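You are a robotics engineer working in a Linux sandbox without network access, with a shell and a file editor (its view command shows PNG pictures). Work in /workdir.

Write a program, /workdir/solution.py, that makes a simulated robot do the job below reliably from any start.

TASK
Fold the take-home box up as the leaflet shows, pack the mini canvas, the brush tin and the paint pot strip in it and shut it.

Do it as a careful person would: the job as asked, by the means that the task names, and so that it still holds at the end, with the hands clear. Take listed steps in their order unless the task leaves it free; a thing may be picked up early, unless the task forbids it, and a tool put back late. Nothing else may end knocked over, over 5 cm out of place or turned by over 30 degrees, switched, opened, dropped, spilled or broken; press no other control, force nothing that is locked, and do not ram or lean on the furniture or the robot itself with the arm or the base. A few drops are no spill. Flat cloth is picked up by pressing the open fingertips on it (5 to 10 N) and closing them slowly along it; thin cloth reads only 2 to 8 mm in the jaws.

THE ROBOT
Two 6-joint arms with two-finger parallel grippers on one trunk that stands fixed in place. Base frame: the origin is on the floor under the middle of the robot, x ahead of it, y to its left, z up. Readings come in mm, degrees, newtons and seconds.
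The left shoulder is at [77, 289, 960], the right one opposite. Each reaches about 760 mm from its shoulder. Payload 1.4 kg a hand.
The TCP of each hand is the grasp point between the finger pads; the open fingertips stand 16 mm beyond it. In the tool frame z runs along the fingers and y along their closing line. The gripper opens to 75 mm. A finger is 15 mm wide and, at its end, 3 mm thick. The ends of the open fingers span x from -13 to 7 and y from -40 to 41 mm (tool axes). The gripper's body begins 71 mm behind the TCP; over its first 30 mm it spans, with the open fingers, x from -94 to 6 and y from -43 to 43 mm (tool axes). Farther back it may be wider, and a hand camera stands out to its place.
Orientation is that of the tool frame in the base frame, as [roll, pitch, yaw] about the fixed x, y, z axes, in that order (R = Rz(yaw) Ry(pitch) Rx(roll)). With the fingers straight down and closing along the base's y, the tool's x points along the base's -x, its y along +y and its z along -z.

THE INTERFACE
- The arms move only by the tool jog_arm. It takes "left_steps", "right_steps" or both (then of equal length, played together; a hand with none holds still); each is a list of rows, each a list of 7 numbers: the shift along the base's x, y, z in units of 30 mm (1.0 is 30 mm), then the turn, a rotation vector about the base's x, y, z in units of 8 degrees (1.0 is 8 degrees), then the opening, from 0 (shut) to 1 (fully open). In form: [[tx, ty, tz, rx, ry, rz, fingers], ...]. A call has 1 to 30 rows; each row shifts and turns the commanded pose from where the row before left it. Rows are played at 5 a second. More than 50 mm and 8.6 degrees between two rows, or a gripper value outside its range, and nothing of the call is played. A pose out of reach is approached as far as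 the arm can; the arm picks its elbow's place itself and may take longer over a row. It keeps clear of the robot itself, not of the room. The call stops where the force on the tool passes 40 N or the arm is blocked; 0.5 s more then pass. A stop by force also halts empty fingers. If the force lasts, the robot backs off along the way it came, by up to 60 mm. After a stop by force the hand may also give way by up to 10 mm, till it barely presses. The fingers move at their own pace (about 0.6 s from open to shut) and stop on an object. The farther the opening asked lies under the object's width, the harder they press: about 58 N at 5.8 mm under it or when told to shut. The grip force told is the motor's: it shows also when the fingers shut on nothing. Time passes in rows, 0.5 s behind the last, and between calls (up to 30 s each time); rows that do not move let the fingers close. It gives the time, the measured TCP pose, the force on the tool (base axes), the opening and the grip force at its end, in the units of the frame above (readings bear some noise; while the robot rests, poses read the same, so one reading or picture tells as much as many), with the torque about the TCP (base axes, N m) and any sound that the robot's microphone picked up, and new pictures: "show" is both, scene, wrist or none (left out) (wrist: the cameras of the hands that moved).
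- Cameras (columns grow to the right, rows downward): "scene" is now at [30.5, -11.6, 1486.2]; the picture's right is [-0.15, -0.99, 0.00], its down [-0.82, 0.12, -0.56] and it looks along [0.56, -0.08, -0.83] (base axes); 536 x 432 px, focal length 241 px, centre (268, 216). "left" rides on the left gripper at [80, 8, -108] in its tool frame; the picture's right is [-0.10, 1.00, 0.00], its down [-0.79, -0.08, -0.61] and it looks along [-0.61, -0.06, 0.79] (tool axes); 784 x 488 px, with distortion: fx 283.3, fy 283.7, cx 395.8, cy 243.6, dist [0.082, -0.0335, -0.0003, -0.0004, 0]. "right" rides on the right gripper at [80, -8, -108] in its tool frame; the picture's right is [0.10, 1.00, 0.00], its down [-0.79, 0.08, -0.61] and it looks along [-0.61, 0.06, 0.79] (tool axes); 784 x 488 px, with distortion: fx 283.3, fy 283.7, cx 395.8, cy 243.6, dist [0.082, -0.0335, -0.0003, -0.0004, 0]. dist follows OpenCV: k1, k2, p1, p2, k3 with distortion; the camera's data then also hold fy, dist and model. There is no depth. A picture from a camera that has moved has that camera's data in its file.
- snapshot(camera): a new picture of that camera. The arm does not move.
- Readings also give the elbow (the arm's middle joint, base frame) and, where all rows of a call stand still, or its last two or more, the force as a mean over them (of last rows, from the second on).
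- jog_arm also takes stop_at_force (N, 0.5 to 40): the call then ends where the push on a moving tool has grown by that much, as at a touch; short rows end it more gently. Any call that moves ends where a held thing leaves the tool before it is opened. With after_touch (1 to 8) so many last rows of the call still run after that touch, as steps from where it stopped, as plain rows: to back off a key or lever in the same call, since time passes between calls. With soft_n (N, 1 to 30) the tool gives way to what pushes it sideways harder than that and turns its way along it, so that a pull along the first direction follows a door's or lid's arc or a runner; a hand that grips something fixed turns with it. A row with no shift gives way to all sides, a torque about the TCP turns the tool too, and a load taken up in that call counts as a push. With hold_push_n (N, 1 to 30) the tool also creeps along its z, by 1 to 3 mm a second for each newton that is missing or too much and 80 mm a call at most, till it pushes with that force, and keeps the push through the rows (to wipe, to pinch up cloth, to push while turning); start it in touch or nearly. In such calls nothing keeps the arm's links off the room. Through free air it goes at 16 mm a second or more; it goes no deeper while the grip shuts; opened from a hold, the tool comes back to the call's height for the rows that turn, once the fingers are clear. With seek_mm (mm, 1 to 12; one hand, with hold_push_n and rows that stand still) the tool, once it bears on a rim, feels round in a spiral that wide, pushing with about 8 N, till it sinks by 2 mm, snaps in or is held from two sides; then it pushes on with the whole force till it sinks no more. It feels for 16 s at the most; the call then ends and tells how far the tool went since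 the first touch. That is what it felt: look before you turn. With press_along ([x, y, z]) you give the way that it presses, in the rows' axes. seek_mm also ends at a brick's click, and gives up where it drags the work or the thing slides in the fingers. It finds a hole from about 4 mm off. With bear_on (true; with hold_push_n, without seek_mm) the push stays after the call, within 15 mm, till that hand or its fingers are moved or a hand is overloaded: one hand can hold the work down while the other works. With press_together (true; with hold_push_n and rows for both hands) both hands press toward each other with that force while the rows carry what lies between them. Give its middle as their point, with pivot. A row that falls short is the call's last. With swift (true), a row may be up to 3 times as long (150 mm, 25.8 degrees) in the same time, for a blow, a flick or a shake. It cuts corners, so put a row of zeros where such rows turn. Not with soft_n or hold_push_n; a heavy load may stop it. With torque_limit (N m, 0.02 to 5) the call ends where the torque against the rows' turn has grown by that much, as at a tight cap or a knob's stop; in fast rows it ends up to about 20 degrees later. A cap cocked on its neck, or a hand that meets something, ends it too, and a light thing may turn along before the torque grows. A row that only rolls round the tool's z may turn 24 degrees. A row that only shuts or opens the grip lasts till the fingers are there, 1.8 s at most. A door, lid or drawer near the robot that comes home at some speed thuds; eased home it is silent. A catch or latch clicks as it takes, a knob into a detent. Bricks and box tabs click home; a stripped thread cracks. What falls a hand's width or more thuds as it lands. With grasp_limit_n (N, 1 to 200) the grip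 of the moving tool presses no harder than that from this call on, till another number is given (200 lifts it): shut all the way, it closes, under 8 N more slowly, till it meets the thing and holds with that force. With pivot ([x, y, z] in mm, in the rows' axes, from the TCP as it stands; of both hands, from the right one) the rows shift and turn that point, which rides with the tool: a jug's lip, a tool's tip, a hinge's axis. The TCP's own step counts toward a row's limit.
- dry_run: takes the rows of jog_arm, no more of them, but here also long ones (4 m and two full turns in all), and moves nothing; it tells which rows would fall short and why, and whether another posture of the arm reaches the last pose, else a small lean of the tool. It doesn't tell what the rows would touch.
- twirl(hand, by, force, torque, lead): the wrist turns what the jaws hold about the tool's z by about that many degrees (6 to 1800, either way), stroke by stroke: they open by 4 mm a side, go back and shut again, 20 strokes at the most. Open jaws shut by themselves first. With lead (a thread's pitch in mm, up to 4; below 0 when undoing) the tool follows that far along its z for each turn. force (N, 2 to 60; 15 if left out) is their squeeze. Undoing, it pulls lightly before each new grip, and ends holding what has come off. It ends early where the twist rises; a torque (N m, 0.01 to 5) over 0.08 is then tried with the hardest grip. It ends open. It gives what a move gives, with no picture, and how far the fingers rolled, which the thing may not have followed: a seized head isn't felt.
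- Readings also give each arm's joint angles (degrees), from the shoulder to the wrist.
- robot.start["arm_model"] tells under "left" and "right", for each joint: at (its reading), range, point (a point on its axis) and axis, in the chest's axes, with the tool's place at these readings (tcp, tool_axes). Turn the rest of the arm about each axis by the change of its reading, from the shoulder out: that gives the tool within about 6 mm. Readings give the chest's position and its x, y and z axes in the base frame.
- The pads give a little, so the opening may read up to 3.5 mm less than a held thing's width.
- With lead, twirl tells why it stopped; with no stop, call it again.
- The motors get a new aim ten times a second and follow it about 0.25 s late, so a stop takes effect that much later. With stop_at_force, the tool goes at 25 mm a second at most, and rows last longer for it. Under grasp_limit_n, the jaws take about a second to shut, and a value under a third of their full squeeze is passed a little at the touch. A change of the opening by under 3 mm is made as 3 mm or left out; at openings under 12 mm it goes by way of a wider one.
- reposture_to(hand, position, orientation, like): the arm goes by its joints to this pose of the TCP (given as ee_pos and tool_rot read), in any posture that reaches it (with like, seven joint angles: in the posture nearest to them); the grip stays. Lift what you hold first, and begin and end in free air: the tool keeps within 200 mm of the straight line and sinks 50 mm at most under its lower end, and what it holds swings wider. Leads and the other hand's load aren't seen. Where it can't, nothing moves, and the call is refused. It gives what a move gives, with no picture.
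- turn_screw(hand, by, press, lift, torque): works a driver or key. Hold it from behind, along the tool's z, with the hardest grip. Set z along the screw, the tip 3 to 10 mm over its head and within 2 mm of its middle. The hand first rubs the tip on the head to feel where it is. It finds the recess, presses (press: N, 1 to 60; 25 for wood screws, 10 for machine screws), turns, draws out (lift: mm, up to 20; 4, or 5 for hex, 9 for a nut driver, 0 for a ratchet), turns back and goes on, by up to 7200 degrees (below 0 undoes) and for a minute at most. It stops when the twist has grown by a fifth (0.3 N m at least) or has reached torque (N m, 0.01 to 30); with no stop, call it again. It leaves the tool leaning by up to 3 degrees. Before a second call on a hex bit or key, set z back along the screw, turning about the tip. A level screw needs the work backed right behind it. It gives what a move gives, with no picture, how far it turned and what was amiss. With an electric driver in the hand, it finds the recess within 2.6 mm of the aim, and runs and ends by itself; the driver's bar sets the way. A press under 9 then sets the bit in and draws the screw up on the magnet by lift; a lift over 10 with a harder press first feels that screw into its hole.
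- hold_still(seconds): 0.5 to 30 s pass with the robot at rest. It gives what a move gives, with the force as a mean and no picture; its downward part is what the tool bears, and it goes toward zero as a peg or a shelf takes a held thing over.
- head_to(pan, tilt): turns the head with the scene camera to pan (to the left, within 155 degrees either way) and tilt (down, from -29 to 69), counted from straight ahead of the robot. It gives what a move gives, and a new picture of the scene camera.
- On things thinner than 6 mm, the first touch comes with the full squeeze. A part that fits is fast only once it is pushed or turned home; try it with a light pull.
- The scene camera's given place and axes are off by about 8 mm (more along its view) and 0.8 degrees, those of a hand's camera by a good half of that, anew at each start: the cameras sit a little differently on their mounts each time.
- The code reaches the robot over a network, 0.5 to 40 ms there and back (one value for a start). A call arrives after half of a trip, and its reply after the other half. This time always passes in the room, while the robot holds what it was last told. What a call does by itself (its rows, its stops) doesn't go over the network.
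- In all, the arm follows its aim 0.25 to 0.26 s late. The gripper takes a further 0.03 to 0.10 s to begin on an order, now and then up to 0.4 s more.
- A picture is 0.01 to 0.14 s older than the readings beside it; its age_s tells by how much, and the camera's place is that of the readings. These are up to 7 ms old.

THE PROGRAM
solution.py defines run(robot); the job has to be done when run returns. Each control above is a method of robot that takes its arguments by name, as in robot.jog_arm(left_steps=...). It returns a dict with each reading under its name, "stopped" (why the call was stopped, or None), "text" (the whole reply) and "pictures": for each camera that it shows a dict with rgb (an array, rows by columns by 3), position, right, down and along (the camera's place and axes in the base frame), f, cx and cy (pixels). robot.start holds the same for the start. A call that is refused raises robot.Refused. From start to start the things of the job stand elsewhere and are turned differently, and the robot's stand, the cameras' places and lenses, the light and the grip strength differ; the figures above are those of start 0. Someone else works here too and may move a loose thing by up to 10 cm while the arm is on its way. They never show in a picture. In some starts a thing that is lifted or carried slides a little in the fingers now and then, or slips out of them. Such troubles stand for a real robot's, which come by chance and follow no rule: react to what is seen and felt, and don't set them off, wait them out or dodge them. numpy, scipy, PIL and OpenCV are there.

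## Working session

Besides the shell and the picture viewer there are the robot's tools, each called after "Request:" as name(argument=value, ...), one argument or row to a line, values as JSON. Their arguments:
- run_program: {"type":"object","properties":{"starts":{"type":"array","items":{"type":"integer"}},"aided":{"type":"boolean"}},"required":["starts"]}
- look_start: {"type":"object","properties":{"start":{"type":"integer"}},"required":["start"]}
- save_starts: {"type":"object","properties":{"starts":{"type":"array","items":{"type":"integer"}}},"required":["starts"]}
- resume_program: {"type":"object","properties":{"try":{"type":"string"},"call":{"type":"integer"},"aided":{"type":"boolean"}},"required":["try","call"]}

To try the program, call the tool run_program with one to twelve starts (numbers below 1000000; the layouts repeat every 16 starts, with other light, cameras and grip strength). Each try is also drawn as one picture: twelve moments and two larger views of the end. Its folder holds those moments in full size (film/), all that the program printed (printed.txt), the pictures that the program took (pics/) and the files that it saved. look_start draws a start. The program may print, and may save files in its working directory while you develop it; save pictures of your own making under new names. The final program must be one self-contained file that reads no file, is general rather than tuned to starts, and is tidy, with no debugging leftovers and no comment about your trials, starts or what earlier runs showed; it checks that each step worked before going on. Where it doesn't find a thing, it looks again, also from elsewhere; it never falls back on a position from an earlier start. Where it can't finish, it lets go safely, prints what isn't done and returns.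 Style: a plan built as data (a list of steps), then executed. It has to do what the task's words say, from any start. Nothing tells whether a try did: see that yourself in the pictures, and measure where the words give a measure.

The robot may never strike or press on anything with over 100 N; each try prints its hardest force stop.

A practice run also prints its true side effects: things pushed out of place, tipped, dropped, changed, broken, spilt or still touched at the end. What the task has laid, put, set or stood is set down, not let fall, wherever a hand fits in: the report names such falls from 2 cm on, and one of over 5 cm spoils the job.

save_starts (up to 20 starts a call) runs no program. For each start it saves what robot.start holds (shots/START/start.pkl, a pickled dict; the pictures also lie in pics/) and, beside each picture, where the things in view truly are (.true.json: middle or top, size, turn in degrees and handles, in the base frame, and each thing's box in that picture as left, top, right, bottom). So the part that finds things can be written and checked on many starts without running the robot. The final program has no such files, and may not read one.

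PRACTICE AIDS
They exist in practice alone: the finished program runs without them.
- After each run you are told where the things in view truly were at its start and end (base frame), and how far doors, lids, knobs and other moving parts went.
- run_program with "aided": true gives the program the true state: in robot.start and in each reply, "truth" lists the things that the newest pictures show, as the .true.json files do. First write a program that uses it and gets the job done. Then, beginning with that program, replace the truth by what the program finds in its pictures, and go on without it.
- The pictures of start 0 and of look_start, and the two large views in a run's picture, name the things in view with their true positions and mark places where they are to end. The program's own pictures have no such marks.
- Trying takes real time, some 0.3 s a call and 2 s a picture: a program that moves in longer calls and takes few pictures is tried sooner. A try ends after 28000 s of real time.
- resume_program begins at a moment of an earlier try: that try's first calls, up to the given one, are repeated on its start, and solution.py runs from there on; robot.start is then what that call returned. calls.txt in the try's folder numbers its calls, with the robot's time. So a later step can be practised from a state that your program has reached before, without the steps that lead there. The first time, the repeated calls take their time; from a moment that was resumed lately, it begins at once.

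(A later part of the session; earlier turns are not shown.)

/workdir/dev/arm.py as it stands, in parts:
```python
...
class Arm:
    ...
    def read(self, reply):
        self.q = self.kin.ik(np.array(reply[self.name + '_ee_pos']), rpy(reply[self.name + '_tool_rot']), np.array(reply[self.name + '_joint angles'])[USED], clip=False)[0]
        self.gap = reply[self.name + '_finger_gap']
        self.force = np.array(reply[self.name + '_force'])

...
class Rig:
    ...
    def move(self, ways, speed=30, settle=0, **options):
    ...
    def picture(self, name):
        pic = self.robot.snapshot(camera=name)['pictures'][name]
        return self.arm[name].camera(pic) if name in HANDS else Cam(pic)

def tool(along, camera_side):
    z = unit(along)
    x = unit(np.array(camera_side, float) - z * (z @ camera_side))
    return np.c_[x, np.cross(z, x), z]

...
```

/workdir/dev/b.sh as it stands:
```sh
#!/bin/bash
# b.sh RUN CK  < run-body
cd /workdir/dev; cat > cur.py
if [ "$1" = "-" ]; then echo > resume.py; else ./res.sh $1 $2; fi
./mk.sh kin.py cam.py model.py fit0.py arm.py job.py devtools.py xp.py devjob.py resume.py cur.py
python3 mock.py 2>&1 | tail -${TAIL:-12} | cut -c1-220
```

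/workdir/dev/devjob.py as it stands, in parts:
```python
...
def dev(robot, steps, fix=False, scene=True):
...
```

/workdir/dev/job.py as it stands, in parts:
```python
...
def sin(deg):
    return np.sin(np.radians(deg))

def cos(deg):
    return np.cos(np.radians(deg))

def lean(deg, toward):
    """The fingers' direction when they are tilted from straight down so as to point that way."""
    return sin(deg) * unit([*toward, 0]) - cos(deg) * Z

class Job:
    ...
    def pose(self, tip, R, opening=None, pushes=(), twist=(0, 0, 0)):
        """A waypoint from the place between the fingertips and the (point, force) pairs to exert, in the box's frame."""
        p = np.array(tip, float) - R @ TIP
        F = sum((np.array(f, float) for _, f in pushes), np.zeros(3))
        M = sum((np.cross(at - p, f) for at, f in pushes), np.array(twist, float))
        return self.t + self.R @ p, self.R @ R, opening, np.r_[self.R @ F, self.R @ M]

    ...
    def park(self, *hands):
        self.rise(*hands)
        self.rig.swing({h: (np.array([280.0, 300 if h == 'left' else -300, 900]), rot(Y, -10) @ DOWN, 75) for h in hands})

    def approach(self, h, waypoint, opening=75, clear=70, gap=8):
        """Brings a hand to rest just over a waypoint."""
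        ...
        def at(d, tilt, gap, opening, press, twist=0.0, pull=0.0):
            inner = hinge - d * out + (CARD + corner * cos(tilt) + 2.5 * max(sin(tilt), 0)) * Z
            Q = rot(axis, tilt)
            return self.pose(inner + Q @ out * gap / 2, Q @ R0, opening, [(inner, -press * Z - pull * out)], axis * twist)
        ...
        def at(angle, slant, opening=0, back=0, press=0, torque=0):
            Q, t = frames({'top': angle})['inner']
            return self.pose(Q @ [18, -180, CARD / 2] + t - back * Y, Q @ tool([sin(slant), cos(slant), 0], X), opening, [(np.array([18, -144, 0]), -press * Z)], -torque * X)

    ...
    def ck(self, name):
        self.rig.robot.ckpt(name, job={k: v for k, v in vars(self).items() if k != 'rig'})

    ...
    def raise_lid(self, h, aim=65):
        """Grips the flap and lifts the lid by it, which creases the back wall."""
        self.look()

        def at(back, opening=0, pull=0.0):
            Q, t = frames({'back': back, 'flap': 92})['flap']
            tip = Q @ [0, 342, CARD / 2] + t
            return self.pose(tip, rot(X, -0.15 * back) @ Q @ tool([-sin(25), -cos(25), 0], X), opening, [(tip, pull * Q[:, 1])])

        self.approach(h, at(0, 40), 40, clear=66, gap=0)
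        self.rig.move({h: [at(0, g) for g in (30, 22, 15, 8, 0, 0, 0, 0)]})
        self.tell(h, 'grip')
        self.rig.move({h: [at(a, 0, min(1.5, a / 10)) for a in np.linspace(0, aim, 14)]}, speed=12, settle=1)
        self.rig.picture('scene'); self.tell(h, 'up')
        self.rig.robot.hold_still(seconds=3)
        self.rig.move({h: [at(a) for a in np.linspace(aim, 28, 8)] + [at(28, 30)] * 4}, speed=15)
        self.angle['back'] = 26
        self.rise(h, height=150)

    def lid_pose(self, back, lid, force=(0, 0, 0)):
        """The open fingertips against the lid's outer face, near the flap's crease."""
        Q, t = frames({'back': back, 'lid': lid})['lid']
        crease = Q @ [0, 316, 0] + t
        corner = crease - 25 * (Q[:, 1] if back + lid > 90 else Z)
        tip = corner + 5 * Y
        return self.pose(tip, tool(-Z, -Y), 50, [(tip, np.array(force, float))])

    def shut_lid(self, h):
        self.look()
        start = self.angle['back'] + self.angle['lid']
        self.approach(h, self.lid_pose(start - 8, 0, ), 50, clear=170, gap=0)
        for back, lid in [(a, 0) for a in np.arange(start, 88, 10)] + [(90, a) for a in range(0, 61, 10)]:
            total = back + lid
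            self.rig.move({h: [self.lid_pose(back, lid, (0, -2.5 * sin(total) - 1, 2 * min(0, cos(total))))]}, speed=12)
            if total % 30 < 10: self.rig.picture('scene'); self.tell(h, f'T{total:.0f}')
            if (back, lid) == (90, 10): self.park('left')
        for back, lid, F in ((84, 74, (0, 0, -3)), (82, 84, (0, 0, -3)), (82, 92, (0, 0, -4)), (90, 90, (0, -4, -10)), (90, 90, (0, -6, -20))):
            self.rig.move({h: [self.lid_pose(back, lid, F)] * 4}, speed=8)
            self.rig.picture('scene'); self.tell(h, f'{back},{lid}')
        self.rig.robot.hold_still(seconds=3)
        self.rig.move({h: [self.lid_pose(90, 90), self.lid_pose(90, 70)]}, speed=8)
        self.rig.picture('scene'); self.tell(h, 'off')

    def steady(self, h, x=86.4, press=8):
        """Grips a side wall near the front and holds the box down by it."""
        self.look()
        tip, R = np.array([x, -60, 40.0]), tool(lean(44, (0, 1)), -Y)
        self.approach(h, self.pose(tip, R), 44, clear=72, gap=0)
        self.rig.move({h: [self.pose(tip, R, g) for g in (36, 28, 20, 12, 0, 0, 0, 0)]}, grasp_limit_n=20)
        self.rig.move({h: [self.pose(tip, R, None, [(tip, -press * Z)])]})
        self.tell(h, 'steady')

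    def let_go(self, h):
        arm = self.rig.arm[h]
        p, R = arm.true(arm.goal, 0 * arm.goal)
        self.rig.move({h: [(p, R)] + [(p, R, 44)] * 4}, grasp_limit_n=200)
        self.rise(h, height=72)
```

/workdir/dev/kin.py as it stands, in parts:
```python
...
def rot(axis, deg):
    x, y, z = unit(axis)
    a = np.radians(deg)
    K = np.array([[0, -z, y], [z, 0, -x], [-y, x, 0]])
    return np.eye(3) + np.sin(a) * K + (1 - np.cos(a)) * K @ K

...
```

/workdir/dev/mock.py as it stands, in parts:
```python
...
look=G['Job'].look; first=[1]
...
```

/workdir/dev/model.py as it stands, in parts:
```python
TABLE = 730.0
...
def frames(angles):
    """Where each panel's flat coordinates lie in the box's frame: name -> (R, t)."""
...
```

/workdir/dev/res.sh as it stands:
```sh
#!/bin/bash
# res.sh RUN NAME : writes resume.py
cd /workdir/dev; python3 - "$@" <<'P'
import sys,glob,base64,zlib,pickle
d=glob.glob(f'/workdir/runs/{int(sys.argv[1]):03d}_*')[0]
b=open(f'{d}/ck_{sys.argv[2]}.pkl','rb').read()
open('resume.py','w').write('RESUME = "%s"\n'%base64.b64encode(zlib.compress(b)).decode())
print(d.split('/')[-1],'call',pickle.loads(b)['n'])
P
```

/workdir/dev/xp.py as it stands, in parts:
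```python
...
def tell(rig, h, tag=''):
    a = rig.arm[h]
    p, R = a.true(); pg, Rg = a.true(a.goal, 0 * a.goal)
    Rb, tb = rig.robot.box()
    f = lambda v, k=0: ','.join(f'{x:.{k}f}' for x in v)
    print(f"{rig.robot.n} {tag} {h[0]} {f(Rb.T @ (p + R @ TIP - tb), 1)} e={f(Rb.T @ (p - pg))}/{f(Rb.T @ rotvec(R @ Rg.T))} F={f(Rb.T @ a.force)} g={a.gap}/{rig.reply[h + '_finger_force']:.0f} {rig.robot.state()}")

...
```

Request:
resume_program(
  try="061_start3",
  call=378,
  aided=true,
)

```text
start 3: the program ran to its end; ended at 1081 s after 154 calls; force stops 2, the hardest at 40 N; side effects: none; picture: runs/067_start3/film.png
truly, at the start (base frame, mm): take-home box middle [417.0, -124.0, 731.0], turned 177.0 degrees; mini canvas middle [399.0, 162.0, 738.0], turned -160.0 degrees; take-home box inside top [417.0, -126.0, 733.0], turned 177.0 degrees; brush tin middle [417.0, 246.0, 738.0], turned 3.0 degrees; paint pot strip middle [281.0, 88.0, 739.0], turned -134.0 degrees; take-home box inner wall middle [427.0, 54.0, 731.0], turned to -0.0 degrees (shut 90.0, open 0.0); take-home box right side middle [304.0, -118.0, 731.0], turned to 0.0 degrees (shut 90.0, open 0.0); take-home box wall top middle [425.0, 24.0, 731.0], turned to -0.0 degrees (shut 90.0, open 0.0); take-home box right front ear middle [311.0, 0.0, 731.0], turned to -0.0 degrees (shut 90.0, open 0.0); take-home box front wall middle [423.0, -6.0, 731.0], turned to -0.0 degrees (shut 90.0, open 0.0); take-home box right back ear middle [298.0, -235.0, 731.0], turned to 0.0 degrees (shut 90.0, open 0.0); take-home box back wall middle [411.0, -242.0, 731.0], turned to -0.0 degrees (shut 90.0, open 0.0); take-home box left front ear middle [536.0, -12.0, 731.0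], turned to -0.0 degrees (shut 90.0, open 0.0); take-home box left side middle [530.0, -130.0, 731.0], turned to 0.0 degrees (shut 90.0, open 0.0); box leaflet middle [657.0, 44.0, 863.0], turned -90.0 degrees; take-home box right lid wing middle [302.0, -353.0, 731.0], turned to 0.0 degrees (shut 90.0, open 0.0)
truly, at the end (base frame, mm): take-home box middle [412.0, -155.0, 732.0], turned -175.0 degrees; mini canvas middle [415.0, 93.0, 738.0], turned -152.0 degrees; take-home box inside top [412.0, -157.0, 733.0], turned -175.0 degrees; brush tin middle [417.0, 246.0, 738.0], turned 3.0 degrees; paint pot strip middle [281.0, 88.0, 739.0], turned -134.0 degrees; take-home box right lid wing middle [353.0, -396.0, 752.0], turned to 93.0 degrees (shut 90.0, open 0.0); take-home box lid middle [433.0, -385.0, 731.0], turned to 0.0 degrees (shut 90.0, open 0.0); take-home box lid flap middle [441.0, -470.0, 754.0], turned to 92.6 degrees (shut 90.0, open 0.0); take-home box back wall middle [423.0, -273.0, 732.0], turned to -0.1 degrees (shut 90.0, open 0.0); take-home box right back ear middle [363.0, -245.0, 758.0], turned to 95.9 degrees (shut 90.0, open 0.0); take-home box left lid wing middle [521.0, -381.0, 752.0], turned to 75.7 degrees (shut 90.0, open 0.0); take-home box left back ear middle [477.0, -238.0, 757.0], turned to 89.1 degrees (shut 90.0, open 0.0); take-home box right side middle [326.0, -163.0, 758.0], turned to 90.3 degrees (shut 90.0, open 0.0); take-home box left side middle [498.0, -147.0, 758.0], turned to 91.3 degrees (shut 90.0, open 0.0); take-home box wall top middle [404.0, -67.0, 784.0], turned to 91.9 degrees (shut 90.0, open 0.0); take-home box front wall middle [404.0, -64.0, 758.0], turned to 89.5 degrees (shut 90.0, open 0.0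)
truly, parts that move: take-home box inner wall turns from 90 (shut) to 0 (open) degrees: -0 at the start, -0 to 87.3 on the way, 87.3 at the end; take-home box right side turns from 90 (shut) to 0 (open) degrees: 0 at the start, 0 to 90.6 on the way, 90.3 at the end; take-home box wall top turns from 90 (shut) to 0 (open) degrees: -0 at the start, -0 to 92.5 on the way, 91.9 at the end; take-home box right front ear turns from 90 (shut) to 0 (open) degrees: -0 at the start, -0 to 89.6 on the way, 89.6 at the end; take-home box front wall turns from 90 (shut) to 0 (open) degrees: -0 at the start, -0 to 89.5 on the way, 89.5 at the end; take-home box right back ear turns from 90 (shut) to 0 (open) degrees: 0 at the start, 0 to 161.8 on the way, 95.9 at the end; take-home box back wall turns from 90 (shut) to 0 (open) degrees: -0 at the start, -0.2 to 0.1 on the way, -0.1 at the end; take-home box left front ear turns from 90 (shut) to 0 (open) degrees: -0 at the start, -0 to 89.6 on the way, 89.6 at the end
ide 1 score 53
   ! 426 stopped in row 11 (right hand): the arm was blocked; the commanded pose is now the measure []
427 top r -95.1,205.9,20.4 e=-1,0,0/0,0,0 F=-1,-0,-1 g=36.7/0 box=380,-161,731,-178,0
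stroke wingF from 0 to 59 tilt 56 lean 0 side 1 score 53
   ! 434 stopped in row 11 (right hand): the arm was blocked; the commanded pose is now the measure []
435 top r -91.0,211.6,20.6 e=-0,0,0/-0,-0,-0 F=-1,0,1 g=36.7/0 
stroke wingF from 0 to 59 tilt 56 lean 0 side 1 score 53
   ! 442 stopped in row 11 (right hand): the arm was blocked; the commanded pose is now the measure []
443 top r -91.9,214.2,21.0 e=-1,0,1/0,0,-0 F=1,-0,2 g=37.4/0 wingF=8
stroke wingF from 8 to 59 tilt 56 lean 0 side 1 score 53
   ! 450 stopped in row 11 (right hand): the arm was blocked; the commanded pose is now the measure []
451 top r -91.1,214.6,21.5 e=1,-0,-2/-0,-1,0 F=-1,-1,-1 g=37.6/0 wingF=31
stroke wingF from 31 to 154 tilt 44 lean 0 side 1 score 151
   ! 458 stopped in row 18 (right hand): the arm was blocked; the commanded pose is now the measure []
   ! 459 stopped in row 1 (right hand): the held thing left the tool; the commanded pose is now the []
460 top r -71.0,214.5,16.5 e=-4,0,4/0,1,0 F=-0,-0,0 g=7.7/1 wingF=127
CKPT f 463
473 dragged r 12.8,36.3,2.9 e=-1,6,0/1,1,1 F=3,1,2 g=75.0/0 sideF=92 bearF=90 wingF=76 box=419,-159,731,-177,0
stroke wingN from 0 to 47 tilt 44 lean 0 side -1 score 42
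   ! 479 stopped in row 4 (right hand): the force on the tool passed its limit at 40 N (the reading []
481 top r 101.9,215.9,17.2 e=-7,-1,-2/0,2,1 F=4,-0,14 g=35.4/0 
490 dragged r -0.5,28.3,9.2 e=1,-1,6/-0,0,0 F=-1,0,-1 g=75.0/0 box=404,-161,731,-178,0
stroke wingN from 0 to 47 tilt 44 lean 0 side -1 score 42
497 top r 97.5,213.0,17.3 e=3,-1,-3/-0,0,0 F=4,-1,15 g=34.9/0 
stroke wingN from 0 to 47 tilt 44 lean 0 side -1 score 41
504 top r 95.6,215.9,19.5 e=1,1,-0/0,0,0 F=5,-0,16 g=41.3/18 wingN=47 box=406,-160,732,-177,0
stroke wingN from 23 to 146 tilt 35 lean 0 side 1 score 145
513 top r 85.1,214.8,18.4 e=20,-0,10/-0,-5,0 F=6,1,25 g=43.8/6 flap=93 wingN=72
stroke wingN from 40 to 154 tilt 35 lean 0 side -1 score 153
521 top r 57.8,215.0,9.1 e=1,-0,1/-0,-0,0 F=5,0,24 g=12.8/12 wingN=152 box=412,-156,732,-175,0
stroke wingN from 88 to 162 tilt 30 lean 0 side 1 score 163
529 top r 53.3,215.5,7.9 e=3,1,0/0,-1,-0 F=4,1,22 g=14.6/11 wingN=156
CKPT w 532
sideN=90 sideF=91 fearN=90 fearF=90 bearN=96 bearF=89 front=90 top=92 inner=87 flap=93 wingN=93 wingF=76 box=412,-155,732,-175,0
```

```bash
cd /workdir/dev; python3 - <<'E'
s=open('job.py').read()
a=s.index("    def lid_pose(");b=s.index("    def steady(")
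s=s[:a]+'''    def lid_pose(self, back, lid, force=(0, 0, 0)):
        """The open fingers, upright, against the lid's top edge or its outer face."""
        Q, t = frames({'back': back, 'lid': lid})['lid']
        corner = Q @ [0, 316, 0] + t - np.interp(back + lid, [90, 170], [55, 30]) * (Q[:, 1] if back + lid > 90 else Z)
        tip = corner + 5 * Y
        return self.pose(tip, tool(-Z, -Y), 50, [(tip, np.array(force, float))])

    def shut_lid(self, h):
        self.look()
        start = self.angle['back'] + self.angle['lid']
        self.approach(h, self.lid_pose(start - 10, 0, ), 50, clear=170, gap=0)
        for back, lid in [(a, 0) for a in np.arange(start, 88, 10)] + [(90, a) for a in range(0, 71, 10)]:
            total = back + lid
            self.rig.move({h: [self.lid_pose(back, lid, (0, -2 * sin(total), 1 * min(0, cos(total))))] * 3}, speed=12)
            if total % 20 < 10: self.rig.picture('scene'); self.tell(h, f'T{total:.0f}')
            if (back, lid) == (90, 30): self.ck('l'); self.let_go('left'); self.park('left')
        for back, lid, F in ((84, 80, (0, 0, -2)), (82, 86, (0, 0, -3)), (82, 92, (0, 0, -4)), (90, 90, (0, -4, -10)), (90, 90, (0, -6, -20))):
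            self.rig.move({h: [self.lid_pose(back, lid, F)] * 4}, speed=8)
            self.rig.picture('scene'); self.tell(h, f'{back},{lid}')
        self.rig.robot.hold_still(seconds=3)
        self.rig.move({h: [self.lid_pose(90, 90), self.lid_pose(90, 70)]}, speed=8)
        self.rig.picture('scene'); self.tell(h, 'off')

'''+s[b:]
s=s.replace("at(a, 0, min(1.5, a / 10))","at(a, 0, min(3, a / 10))")
open('job.py','w').write(s)
E
TAIL=30 ./b.sh 067 w <<'E'
STEPS=[('crease','right','wingF',92,380),('place','right',385,-160),('rise','right'),('steady','left'),('ck','a'),('raise_lid','right'),('ck','r'),('shut_lid','right'),('ck','s')]
def run(robot): dev(robot, STEPS)
E
```

```text
067_start3 call 532
stroke wingF from 76 to 166 tilt 40 lean 0 side 1 score 164
  near: ('crease', 'right', 'wingF') [('r fing bearF', 11)]
  near: ('shut_lid', 'right') [('l body other-cam', -10), ('r fing flap', 2), ('r fing lid', 4)]

mock ok: sim 122s cpu 1.4s
```

Request:
resume_program(
  try="067_start3",
  call=532,
  aided=true,
)

```text
start 3: the program ran to its end; ended at 1207 s after 77 calls; force stops 2, the hardest at 40 N; side effects: kit box lid is still touched; picture: runs/068_start3/film.png
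truly, at the start (base frame, mm): take-home box middle [417.0, -124.0, 731.0], turned 177.0 degrees; mini canvas middle [399.0, 162.0, 738.0], turned -160.0 degrees; take-home box inside top [417.0, -126.0, 733.0], turned 177.0 degrees; brush tin middle [417.0, 246.0, 738.0], turned 3.0 degrees; paint pot strip middle [281.0, 88.0, 739.0], turned -134.0 degrees; take-home box inner wall middle [427.0, 54.0, 731.0], turned to -0.0 degrees (shut 90.0, open 0.0); take-home box right side middle [304.0, -118.0, 731.0], turned to 0.0 degrees (shut 90.0, open 0.0); take-home box wall top middle [425.0, 24.0, 731.0], turned to -0.0 degrees (shut 90.0, open 0.0); take-home box right front ear middle [311.0, 0.0, 731.0], turned to -0.0 degrees (shut 90.0, open 0.0); take-home box front wall middle [423.0, -6.0, 731.0], turned to -0.0 degrees (shut 90.0, open 0.0); take-home box right back ear middle [298.0, -235.0, 731.0], turned to 0.0 degrees (shut 90.0, open 0.0); take-home box back wall middle [411.0, -242.0, 731.0], turned to -0.0 degrees (shut 90.0, open 0.0); take-home box left front ear middle [536.0, -12.0, 731.0], turned to -0.0 degrees (shut 90.0, open 0.0); take-home box left side middle [530.0, -130.0, 731.0], turned to 0.0 degrees (shut 90.0, open 0.0); box leaflet middle [657.0, 44.0, 863.0], turned -90.0 degrees; take-home box right lid wing middle [302.0, -353.0, 731.0], turned to 0.0 degrees (shut 90.0, open 0.0)
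truly, at the end (base frame, mm): take-home box middle [364.0, 44.0, 742.0], turned -175.0 degrees; mini canvas middle [419.0, 139.0, 738.0], turned -176.0 degrees; take-home box inside top [364.0, 42.0, 743.0], turned -175.0 degrees; brush tin middle [417.0, 246.0, 738.0], turned 3.0 degrees; paint pot strip middle [269.0, 111.0, 739.0], turned -144.0 degrees; take-home box lid middle [378.0, -106.0, 843.0], turned to 53.0 degrees (shut 90.0, open 0.0); take-home box lid flap middle [377.0, -96.0, 928.0], turned to 97.2 degrees (shut 90.0, open 0.0); take-home box left lid wing middle [456.0, -78.0, 849.0], turned to 93.3 degrees (shut 90.0, open 0.0); take-home box right lid wing middle [295.0, -93.0, 849.0], turned to 92.8 degrees (shut 90.0, open 0.0); take-home box back wall middle [375.0, -70.0, 744.0], turned to 35.0 degrees (shut 90.0, open 0.0); take-home box left back ear middle [429.0, -41.0, 758.0], turned to 91.1 degrees (shut 90.0, open 0.0); take-home box right back ear middle [315.0, -49.0, 758.0], turned to 95.0 degrees (shut 90.0, open 0.0); take-home box left side middle [450.0, 49.0, 768.0], turned to 90.8 degrees (shut 90.0, open 0.0); take-home box right side middle [278.0, 33.0, 768.0], turned to 90.7 degrees (shut 90.0, open 0.0); take-home box wall top middle [356.0, 125.0, 804.0], turned to 91.8 degrees (shut 90.0, open 0.0); take-home box front wall middle [356.0, 132.0, 778.0], turned to 89.5 degrees (shut 90.0, open 0.0)
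truly, parts that move: take-home box inner wall turns from 90 (shut) to 0 (open) degrees: -0 at the start, -0 to 87.4 on the way, 87.4 at the end; take-home box right side turns from 90 (shut) to 0 (open) degrees: 0 at the start, 0 to 90.8 on the way, 90.7 at the end; take-home box wall top turns from 90 (shut) to 0 (open) degrees: -0 at the start, -0 to 92.5 on the way, 91.8 at the end; take-home box right front ear turns from 90 (shut) to 0 (open) degrees: -0 at the start, -0 to -0 on the way, -0 at the end; take-home box front wall turns from 90 (shut) to 0 (open) degrees: -0 at the start, -0 to 89.5 on the way, 89.5 at the end; take-home box right back ear turns from 90 (shut) to 0 (open) degrees: 0 at the start, 0 to 161.8 on the way, 95 at the end; take-home box back wall turns from 90 (shut) to 0 (open) degrees: -0 at the start, -0.2 to 90.5 on the way, 35 at the end; take-home box left front ear turns from 90 (shut) to 0 (open) degrees: -0 at the start, -0 to -0 on the way, -0 at the end
539 dragged r 8.0,30.6,3.1 e=6,2,0/0,-1,-0 F=-3,-0,-2 g=75.0/0 sideN=90 sideF=91 fearN=90 fearF=90 bearN=96 bearF=86 front=90 top=92 inner=87 flap=93 wingN=93 wingF=76 box=382,-161,731,-175,0
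stroke wingF from 76 to 166 tilt 40 lean 0 side 1 score 164
546 top r -50.1,212.0,7.7 e=1,-2,0/-0,0,-0 F=1,-1,15 g=10.8/6 wingF=160 box=378,-161,732,-175,0
555 steady l 88.4,-61.8,37.5 e=1,-1,-2/-0,-0,-0 F=2,-2,10 g=2.4/22 wingF=93 box=382,-162,731,-175,0
CKPT a 555
559 grip r 2.5,312.7,24.1 e=3,-2,-3/-0,-0,-0 F=1,-1,0 g=2.1/50 
563 up r 3.3,161.5,219.6 e=-2,-3,4/1,1,0 F=3,2,1 g=2.1/50 bearF=88 back=57 lid=13 flap=78 box=385,-159,731,-174,0
CKPT r 566
573 T29 r -1.9,291.5,55.8 e=-1,-3,3/0,-0,-1 F=-2,2,-1 g=50.0/0 back=29 lid=0 flap=87 box=384,-161,731,-175,0
576 T49 r -0.7,240.4,117.1 e=0,-5,3/-1,-0,-1 F=-3,3,0 g=50.0/0 back=46 lid=5
579 T69 r 0.1,171.3,157.8 e=1,-8,3/-1,-0,-1 F=-4,2,0 g=50.0/0 back=63 lid=9
583 T100 r -1.0,70.6,176.2 e=-1,-6,4/-1,0,-1 F=-2,1,1 g=50.0/0 bearF=90 back=90 lid=12
586 T120 r -3.3,27.7,158.5 e=-4,-7,-6/-1,-0,-1 F=-0,2,2 g=50.0/0 lid=33
CKPT l 586
593 T140 r -1.4,129.4,138.8 e=-1,-9,-1/-2,-1,-0 F=0,2,5 g=50.1/1 back=63 lid=24 box=371,-19,731,-175,0
596 T160 r 2.3,117.1,94.9 e=-0,-6,-8/-1,-1,-1 F=1,1,2 g=50.1/0 back=70 lid=18 box=372,-5,731,-175,0
598 84,80 r 3.4,119.4,87.9 e=1,-5,-6/-1,-1,-0 F=1,-0,5 g=50.0/0 back=68 lid=20 flap=91
600 82,86 r 3.0,123.1,85.3 e=0,-1,1/-0,-1,-1 F=-0,4,10 g=50.2/1 back=62 lid=27
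602 82,92 r 2.7,146.4,58.4 e=1,4,-11/1,-1,-2 F=-0,3,5 g=50.1/0 back=25 lid=70 flap=93 box=372,18,738,-176,4
604 90,90 r 4.6,147.3,40.2 e=6,-8,-15/-1,-2,-0 F=-1,3,8 g=50.1/0 back=18 lid=88 box=364,39,760,-175,18
606 90,90 r 4.2,147.3,38.7 e=5,-8,-17/-1,-2,-0 F=-4,5,18 g=50.2/1 flap=96
609 off r -2.2,166.0,105.4 e=-1,-7,2/-1,0,-0 F=1,1,-2 g=50.0/0 back=35 lid=53 box=364,44,742,-175,6
CKPT s 609
sideN=91 sideF=91 fearN=90 fearF=90 bearN=95 bearF=91 front=90 top=92 inner=87 back=35 lid=53 flap=97 wingN=93 wingF=93 box=364,44,742,-175,6
```

```bash
cd /workdir/dev; python3 - <<'E'
s=open('job.py').read()
a=s.index("    def shut_lid(");b=s.index("    def steady(")
s=s[:a]+'''    def lid_way(self, most):
        back, lid = self.angle['back'], self.angle['lid']
        return [(back - 8, lid)] + [(back + (90 - back) * s, lid + (max(lid, 35) - lid) * s * s) for s in np.linspace(0, 1, 8)] + [(90, a) for a in np.linspace(35, most, 5)[1:]]

    def bend_lid(self, h, most=48):
        self.look()
        way = self.lid_way(most)
        self.approach(h, self.lid_pose(*way[0]), 50, clear=self.lid_pose(*way[0])[0][2] - TABLE + 70, gap=0)
        self.rig.move({h: [self.lid_pose(b, l, (0, -1.5 * sin(b + l), 0)) for b, l in way]}, speed=12, settle=1)
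        self.rig.picture('scene'); self.tell(h, 'bent')
        self.rig.robot.hold_still(seconds=3)
        self.rig.move({h: [self.lid_pose(b, l) for b, l in ((90, 30), (72, 25), (55, 22), (42, 20))]}, speed=15)
        self.rig.picture('scene'); self.tell(h, 'back')

    def block(self, h):
        """Sets the open fingers before the front wall, as a stop."""
        self.look()
        R = tool(lean(45, (0, 1)), -Y)
        self.approach(h, self.pose([0, -112, 30], R), 75, clear=72, gap=0)
        self.rig.move({h: [self.pose([0, -95, 30], R)]}, speed=6, settle=1)
        self.tell(h, 'block')

    def shut_lid(self, h):
        self.look()
        for i, (back, lid) in enumerate(self.lid_way(72)):
            total = back + lid
            self.rig.move({h: [self.lid_pose(back, lid, (0, -1.5 * sin(total), 1 * min(0, cos(total))))] * 3}, speed=12)
            if i % 2 == 0: self.rig.picture('scene'); self.tell(h, f'T{total:.0f}'); self.look()
        self.ck('l')
        for back, lid, F in ((84, 82, (0, 0, -2)), (82, 88, (0, 0, -3)), (82, 94, (0, 0, -4)), (90, 90, (0, -2, -10)), (90, 90, (0, -5, -20))):
            self.rig.move({h: [self.lid_pose(back, lid, F)] * 4}, speed=8)
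            self.rig.picture('scene'); self.tell(h, f'{back},{lid}')
        self.rig.robot.hold_still(seconds=3)
        self.ck('m')
        self.rig.move({h: [self.lid_pose(90, 90), self.lid_pose(90, 70)]}, speed=8)
        self.rig.picture('scene'); self.tell(h, 'off')

'''+s[b:]
open('job.py','w').write(s)
E
TAIL=30 ./b.sh 068 r <<'E'
STEPS=[('bend_lid','right'),('let_go','left'),('block','left'),('ck','b'),('shut_lid','right'),('ck','s')]
def run(robot): dev(robot, STEPS)
E
```

```text
068_start3 call 566
  near: ('bend_lid', 'right') [('r cam other-body', -8), ('r cam other-wrist', 0), ('r fing flap', 0), ('r fing lid', 3)]
  near: ('shut_lid', 'right') [('r cam other-body', -35), ('r cam other-wrist', -27), ('r cam other-fing', -13), ('r body flap', 0)]

mock ok: sim 75s cpu 0.7s
```

```bash
cd /workdir/dev; python3 - <<'E'
s=open('job.py').read()
s=s.replace('''        tip = corner + 5 * Y
        return self.pose(tip, tool(-Z, -Y), 50, [(tip, np.array(force, float))])''','''        tip = corner + np.interp(back + lid, [80, 110], [17, 3]) * Y
        return self.pose(tip, tool(-Z, X), 0, [(tip, np.array(force, float))])''').replace("[55, 30]","[45, 30]").replace("self.lid_pose(*way[0]), 50,","self.lid_pose(*way[0]), 0,").replace("tool(lean(45, (0, 1)), -Y)","tool(lean(55, (0, 1)), -Y)").replace("[0, -112, 30]","[0, -112, 36]").replace("[0, -95, 30]","[0, -95, 36]")
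open('job.py','w').write(s)
E
TAIL=30 ./b.sh 068 r <<'E'
STEPS=[('bend_lid','right'),('let_go','left'),('block','left'),('ck','b'),('shut_lid','right'),('ck','s')]
def run(robot): dev(robot, STEPS)
E
```

```text
068_start3 call 566
  near: ('bend_lid', 'right') [('r body flap', 0), ('r fing flap', 0), ('r body wingF', 2), ('r fing lid', 2)]
  near: ('shut_lid', 'right') [('r body other-body', -14), ('r body other-fing', -10), ('r body flap', 0), ('r fing flap', 0)]

mock ok: sim 75s cpu 0.7s
```

```bash
cd /workdir/dev; sed -i 's/np.interp(back + lid, \[90, 170\], \[45, 30\])/np.interp(back + lid, [90, 170], [45, 52])/' job.py
TAIL=30 ./b.sh 068 r <<'E'
STEPS=[('bend_lid','right'),('let_go','left'),('block','left'),('ck','b'),('shut_lid','right'),('ck','s')]
def run(robot): dev(robot, STEPS)
E
```

```text
068_start3 call 566
  near: ('bend_lid', 'right') [('r body flap', 0), ('r fing flap', 0), ('r body wingF', 2), ('r fing lid', 2)]
  near: ('shut_lid', 'right') [('r body flap', 0), ('r fing flap', 0), ('r fing lid', 0), ('r body wingF', 2)]

mock ok: sim 74s cpu 0.7s
```

Request:
resume_program(
  try="068_start3",
  call=566,
  aided=true,
)

```text
start 3: the program ran to its end; ended at 1227 s after 51 calls; force stops 0; side effects: none; picture: runs/069_start3/film.png
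truly, at the start (base frame, mm): take-home box middle [417.0, -124.0, 731.0], turned 177.0 degrees; mini canvas middle [399.0, 162.0, 738.0], turned -160.0 degrees; take-home box inside top [417.0, -126.0, 733.0], turned 177.0 degrees; brush tin middle [417.0, 246.0, 738.0], turned 3.0 degrees; paint pot strip middle [281.0, 88.0, 739.0], turned -134.0 degrees; take-home box inner wall middle [427.0, 54.0, 731.0], turned to -0.0 degrees (shut 90.0, open 0.0); take-home box right side middle [304.0, -118.0, 731.0], turned to 0.0 degrees (shut 90.0, open 0.0); take-home box wall top middle [425.0, 24.0, 731.0], turned to -0.0 degrees (shut 90.0, open 0.0); take-home box right front ear middle [311.0, 0.0, 731.0], turned to -0.0 degrees (shut 90.0, open 0.0); take-home box front wall middle [423.0, -6.0, 731.0], turned to -0.0 degrees (shut 90.0, open 0.0); take-home box right back ear middle [298.0, -235.0, 731.0], turned to 0.0 degrees (shut 90.0, open 0.0); take-home box back wall middle [411.0, -242.0, 731.0], turned to -0.0 degrees (shut 90.0, open 0.0); take-home box left front ear middle [536.0, -12.0, 731.0], turned to -0.0 degrees (shut 90.0, open 0.0); take-home box left side middle [530.0, -130.0, 731.0], turned to 0.0 degrees (shut 90.0, open 0.0); box leaflet middle [657.0, 44.0, 863.0], turned -90.0 degrees; take-home box right lid wing middle [302.0, -353.0, 731.0], turned to 0.0 degrees (shut 90.0, open 0.0)
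truly, at the end (base frame, mm): take-home box middle [385.0, -187.0, 731.0], turned -174.0 degrees; mini canvas middle [415.0, 93.0, 738.0], turned -152.0 degrees; take-home box inside top [386.0, -188.0, 733.0], turned -174.0 degrees; brush tin middle [417.0, 246.0, 738.0], turned 3.0 degrees; paint pot strip middle [281.0, 88.0, 739.0], turned -134.0 degrees; take-home box wall top middle [375.0, -99.0, 784.0], turned to 91.8 degrees (shut 90.0, open 0.0); take-home box front wall middle [375.0, -96.0, 758.0], turned to 89.5 degrees (shut 90.0, open 0.0); take-home box inner wall middle [376.0, -103.0, 758.0], turned to 87.4 degrees (shut 90.0, open 0.0); take-home box right front ear middle [319.0, -105.0, 758.0], turned to 89.6 degrees (shut 90.0, open 0.0); take-home box left side middle [471.0, -177.0, 758.0], turned to 90.8 degrees (shut 90.0, open 0.0); take-home box right side middle [300.0, -196.0, 758.0], turned to 90.8 degrees (shut 90.0, open 0.0); take-home box left back ear middle [452.0, -269.0, 758.0], turned to 88.3 degrees (shut 90.0, open 0.0); take-home box right back ear middle [338.0, -278.0, 758.0], turned to 95.6 degrees (shut 90.0, open 0.0); take-home box back wall middle [399.0, -303.0, 739.0], turned to 15.9 degrees (shut 90.0, open 0.0); take-home box lid middle [411.0, -412.0, 767.0], turned to -2.2 degrees (shut 90.0, open 0.0); take-home box left lid wing middle [491.0, -401.0, 788.0], turned to 93.3 degrees (shut 90.0, open 0.0)
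truly, parts that move: take-home box inner wall turns from 90 (shut) to 0 (open) degrees: -0 at the start, -0 to 87.4 on the way, 87.4 at the end; take-home box right side turns from 90 (shut) to 0 (open) degrees: 0 at the start, 0 to 90.8 on the way, 90.8 at the end; take-home box wall top turns from 90 (shut) to 0 (open) degrees: -0 at the start, -0 to 91.9 on the way, 91.8 at the end; take-home box right front ear turns from 90 (shut) to 0 (open) degrees: -0 at the start, -0 to 89.6 on the way, 89.6 at the end; take-home box front wall turns from 90 (shut) to 0 (open) degrees: -0 at the start, -0 to 89.5 on the way, 89.5 at the end; take-home box right back ear turns from 90 (shut) to 0 (open) degrees: 0 at the start, 0 to 95.9 on the way, 95.6 at the end; take-home box back wall turns from 90 (shut) to 0 (open) degrees: -0 at the start, -0.1 to 57 on the way, 15.9 at the end; take-home box left front ear turns from 90 (shut) to 0 (open) degrees: -0 at the start, -0 to -0 on the way, -0 at the end
574 bent r -0.8,-2.8,139.7 e=-1,-7,3/-1,0,-0 F=-5,-2,-1 g=0.0/38 sideN=91 sideF=91 fearN=90 fearF=90 bearN=96 bearF=88 front=90 top=92 inner=87 back=16 lid=-2 flap=98 wingN=93 wingF=93 box=384,-161,731,-175,0
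577 back r -0.6,227.3,141.4 e=0,-2,-1/0,0,-1 F=3,-1,0 g=0.0/39 
584 block l -1.8,-99.2,34.7 e=-0,-2,-1/-0,-0,0 F=2,-2,2 g=74.6/0 box=384,-163,732,-174,0
CKPT b 584
586 T7 r 1.9,305.7,2.5 e=1,-15,20/-2,-1,-0 F=4,-6,12 g=0.0/39 flap=80 box=385,-173,754,-174,14
589 T26 r 4.8,292.1,55.8 e=1,-5,2/-1,0,-0 F=-3,2,-1 g=0.0/38 flap=79 box=385,-187,733,-173,1
592 T53 r -1.1,239.9,134.8 e=2,-8,3/-1,0,-0 F=-2,2,0 g=0.0/38 box=385,-187,731,-174,0
595 T86 r 0.1,130.1,179.8 e=2,-8,3/-1,0,-0 F=-3,1,1 g=0.0/38 
598 T125 r -2.4,17.7,154.5 e=-2,-7,-2/-1,0,-0 F=1,0,1 g=0.0/38 
601 T144 r -1.4,-10.1,125.3 e=-1,-7,-3/-1,0,-0 F=1,0,1 g=0.0/38 
604 T162 r -0.1,-25.3,89.9 e=-0,-6,-3/-1,0,-0 F=-0,-0,1 g=0.0/38 
CKPT l 604
606 84,82 r -0.1,-20.9,79.2 e=-0,-5,-5/-1,-0,-0 F=-0,-1,1 g=0.0/38 
608 82,88 r 0.3,-20.6,69.4 e=0,-5,-6/-1,-0,-0 F=1,-0,1 g=0.0/38 
610 82,94 r 0.3,-19.7,54.5 e=0,-2,-9/-1,-0,-0 F=1,1,1 g=0.0/38 
612 90,90 r -0.8,-31.6,35.1 e=-1,-6,-21/-1,-0,-0 F=0,1,1 g=0.0/39 
614 90,90 r -0.6,-42.7,18.1 e=-1,-17,-38/-3,0,0 F=-0,1,1 g=0.0/38 
CKPT m 615
617 off r -1.8,-23.6,98.2 e=-2,-5,2/-1,1,0 F=-0,0,-1 g=0.0/38 
CKPT s 617
sideN=91 sideF=91 fearN=90 fearF=90 bearN=96 bearF=88 front=90 top=92 inner=87 back=16 lid=-2 flap=79 wingN=93 wingF=93 box=385,-187,731,-174,0
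```

```bash
cd /workdir/dev; python3 - <<'E'
s=open('job.py').read()
s=s.replace('''        tip = corner + np.interp(back + lid, [80, 110], [17, 3]) * Y
        return self.pose(tip, tool(-Z, X), 0, [(tip, np.array(force, float))])''','''        tip = corner + 5 * Y
        return self.pose(tip, rot(X, -np.interp(back + lid, [110, 150], [0, 28])) @ tool(-Z, -Y), 50, [(tip, np.array(force, float))])''').replace("self.lid_pose(*way[0]), 0,","self.lid_pose(*way[0]), 50,").replace("[45, 52]","[55, 45]")
open('job.py','w').write(s)
E
TAIL=30 ./b.sh 068 r <<'E'
STEPS=[('bend_lid','right'),('let_go','left'),('block','left'),('ck','b'),('shut_lid','right'),('ck','s')]
def run(robot): dev(robot, STEPS)
E
```

```text
068_start3 call 566
  near: ('bend_lid', 'right') [('r fing flap', 0), ('r fing lid', 3), ('r body lid', 9), ('r body flap', 9)]
  near: ('shut_lid', 'right') [('r body flap', 0), ('r fing flap', 0), ('r fing lid', 0), ('r body lid', 9)]

mock ok: sim 75s cpu 0.7s
```

Request:
resume_program(
  try="068_start3",
  call=566,
  aided=true,
)

```text
start 3: the program ran to its end; ended at 1226 s after 51 calls; force stops 1, the hardest at 40 N; side effects: kit box front is still touched; picture: runs/070_start3/film.png
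truly, at the start (base frame, mm): take-home box middle [417.0, -124.0, 731.0], turned 177.0 degrees; mini canvas middle [399.0, 162.0, 738.0], turned -160.0 degrees; take-home box inside top [417.0, -126.0, 733.0], turned 177.0 degrees; brush tin middle [417.0, 246.0, 738.0], turned 3.0 degrees; paint pot strip middle [281.0, 88.0, 739.0], turned -134.0 degrees; take-home box inner wall middle [427.0, 54.0, 731.0], turned to -0.0 degrees (shut 90.0, open 0.0); take-home box right side middle [304.0, -118.0, 731.0], turned to 0.0 degrees (shut 90.0, open 0.0); take-home box wall top middle [425.0, 24.0, 731.0], turned to -0.0 degrees (shut 90.0, open 0.0); take-home box right front ear middle [311.0, 0.0, 731.0], turned to -0.0 degrees (shut 90.0, open 0.0); take-home box front wall middle [423.0, -6.0, 731.0], turned to -0.0 degrees (shut 90.0, open 0.0); take-home box right back ear middle [298.0, -235.0, 731.0], turned to 0.0 degrees (shut 90.0, open 0.0); take-home box back wall middle [411.0, -242.0, 731.0], turned to -0.0 degrees (shut 90.0, open 0.0); take-home box left front ear middle [536.0, -12.0, 731.0], turned to -0.0 degrees (shut 90.0, open 0.0); take-home box left side middle [530.0, -130.0, 731.0], turned to 0.0 degrees (shut 90.0, open 0.0); box leaflet middle [657.0, 44.0, 863.0], turned -90.0 degrees; take-home box right lid wing middle [302.0, -353.0, 731.0], turned to 0.0 degrees (shut 90.0, open 0.0)
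truly, at the end (base frame, mm): take-home box middle [383.0, -109.0, 731.0], turned -176.0 degrees; mini canvas middle [415.0, 93.0, 738.0], turned -152.0 degrees; take-home box inside top [383.0, -111.0, 733.0], turned -176.0 degrees; brush tin middle [417.0, 246.0, 738.0], turned 3.0 degrees; paint pot strip middle [281.0, 88.0, 739.0], turned -134.0 degrees; take-home box wall top middle [377.0, -21.0, 784.0], turned to 91.6 degrees (shut 90.0, open 0.0); take-home box front wall middle [377.0, -18.0, 758.0], turned to 89.5 degrees (shut 90.0, open 0.0); take-home box inner wall middle [378.0, -25.0, 758.0], turned to 87.6 degrees (shut 90.0, open 0.0); take-home box left side middle [469.0, -104.0, 758.0], turned to 90.6 degrees (shut 90.0, open 0.0); take-home box right side middle [297.0, -115.0, 758.0], turned to 91.4 degrees (shut 90.0, open 0.0); take-home box left back ear middle [445.0, -187.0, 758.0], turned to 102.4 degrees (shut 90.0, open 0.0); take-home box right back ear middle [331.0, -194.0, 757.0], turned to 102.4 degrees (shut 90.0, open 0.0); take-home box back wall middle [390.0, -227.0, 734.0], turned to 6.3 degrees (shut 90.0, open 0.0); take-home box left lid wing middle [477.0, -313.0, 804.0], turned to 93.2 degrees (shut 90.0, open 0.0); take-home box lid middle [396.0, -326.0, 784.0], turned to 26.6 degrees (shut 90.0, open 0.0); take-home box right lid wing middle [315.0, -323.0, 804.0], turned to 92.8 degrees (shut 90.0, open 0.0)
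truly, parts that move: take-home box inner wall turns from 90 (shut) to 0 (open) degrees: -0 at the start, -0 to 87.6 on the way, 87.6 at the end; take-home box right side turns from 90 (shut) to 0 (open) degrees: 0 at the start, 0 to 91.5 on the way, 91.4 at the end; take-home box wall top turns from 90 (shut) to 0 (open) degrees: -0 at the start, -0 to 91.8 on the way, 91.6 at the end; take-home box right front ear turns from 90 (shut) to 0 (open) degrees: -0 at the start, -0 to -0 on the way, -0 at the end; take-home box front wall turns from 90 (shut) to 0 (open) degrees: -0 at the start, -0 to 89.5 on the way, 89.5 at the end; take-home box right back ear turns from 90 (shut) to 0 (open) degrees: 0 at the start, 0 to 171.3 on the way, 102.4 at the end; take-home box back wall turns from 90 (shut) to 0 (open) degrees: -0 at the start, -0.3 to 33.3 on the way, 6.3 at the end; take-home box left front ear turns from 90 (shut) to 0 (open) degrees: -0 at the start, -0 to 89.6 on the way, 89.6 at the end
   ! 569 stopped in row 4 (right hand): the force on the tool passed its limit at 40 N (the reading []
574 bent r 2.1,-10.2,143.0 e=-7,-8,6/-2,9,12 F=5,1,3 g=52.0/9 sideN=89 sideF=91 fearN=90 fearF=90 bearN=171 bearF=172 front=89 top=92 inner=87 back=33 lid=118 flap=-84 wingN=100 wingF=102 box=394,-170,733,177,1
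577 back r -6.2,160.0,183.8 e=14,-41,50/-13,4,13 F=12,-3,21 g=52.1/10 bearN=102 bearF=103 back=-0 lid=95 flap=-60 wingN=93 wingF=93 box=394,-173,735,177,2
584 block l 2.8,-98.1,35.3 e=2,-0,-1/-0,-0,0 F=2,-2,2 g=75.0/0 back=3 lid=47 flap=-40 box=387,-105,737,-177,3
CKPT b 584
586 T42 r 15.0,282.1,49.4 e=14,3,-7/-1,-3,-3 F=0,-0,2 g=50.0/0 back=7 lid=16 flap=-36 box=384,-103,743,-176,7
589 T63 r 1.9,217.1,117.4 e=1,-7,5/-2,-1,-2 F=-1,1,-2 g=50.0/0 lid=26 box=384,-106,733,-176,1
592 T87 r 2.8,136.4,157.4 e=2,-9,5/-3,-0,-2 F=-0,1,-0 g=50.0/0 
595 T112 r 5.9,66.5,157.3 e=5,-7,-3/-2,-2,-2 F=4,1,0 g=50.0/0 
598 T137 r 7.4,6.3,133.7 e=7,-1,-5/-1,-3,-2 F=1,1,1 g=50.0/0 
601 T144 r 7.7,2.5,121.3 e=7,4,-7/-0,-4,-2 F=-0,1,0 g=50.0/0 
604 T162 r 10.1,-21.1,85.2 e=9,2,-9/0,-4,-1 F=0,1,1 g=50.0/0 box=384,-108,733,-176,1
CKPT l 604
606 84,82 r 8.2,-10.3,73.5 e=8,10,-12/1,-4,-2 F=0,-0,0 g=50.0/0 
608 82,88 r 13.9,-14.1,60.9 e=13,6,-16/2,-5,-2 F=-0,1,2 g=50.0/0 
610 82,94 r 15.9,-12.0,43.7 e=15,10,-20/3,-5,-2 F=-1,1,2 g=50.0/0 
612 90,90 r 30.1,-12.7,19.9 e=27,16,-35/6,-7,-2 F=-0,1,4 g=50.0/0 
614 90,90 r 27.4,-11.0,15.3 e=26,18,-39/9,-7,-2 F=-3,-1,14 g=50.0/0 sideN=92 bearN=101 box=384,-109,731,-177,0
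CKPT m 615
617 off r -5.1,-18.0,101.8 e=-4,4,3/-1,-1,-2 F=1,-1,-2 g=50.0/0 
CKPT s 617
sideN=91 sideF=91 fearN=90 fearF=90 bearN=102 bearF=102 front=90 top=92 inner=88 back=6 lid=27 flap=-36 wingN=93 wingF=93 box=383,-109,731,-176,0
```

```bash
cd /workdir/dev; sed -i "s/clear=self.lid_pose(\*way\[0\])\[0\]\[2\] - TABLE + 70/clear=self.point('flap', [0, 361, 0])[0][2] + 25/" job.py; grep -n "clear=self.point" job.py
TAIL=30 ./b.sh 068 r <<'E'
STEPS=[('bend_lid','right'),('let_go','left'),('block','left'),('ck','b'),('shut_lid','right'),('ck','s')]
def run(robot): dev(robot, STEPS)
E
```

```text
400:        self.approach(h, self.lid_pose(*way[0]), 50, clear=self.point('flap', [0, 361, 0])[0][2] + 25, gap=0)
068_start3 call 566
  near: ('bend_lid', 'right') [('r fing flap', 0), ('r fing lid', 3), ('r body lid', 9), ('r body flap', 9)]
  near: ('shut_lid', 'right') [('r body flap', 0), ('r fing flap', 0), ('r fing lid', 0), ('r body lid', 9)]

mock ok: sim 75s cpu 0.7s
```

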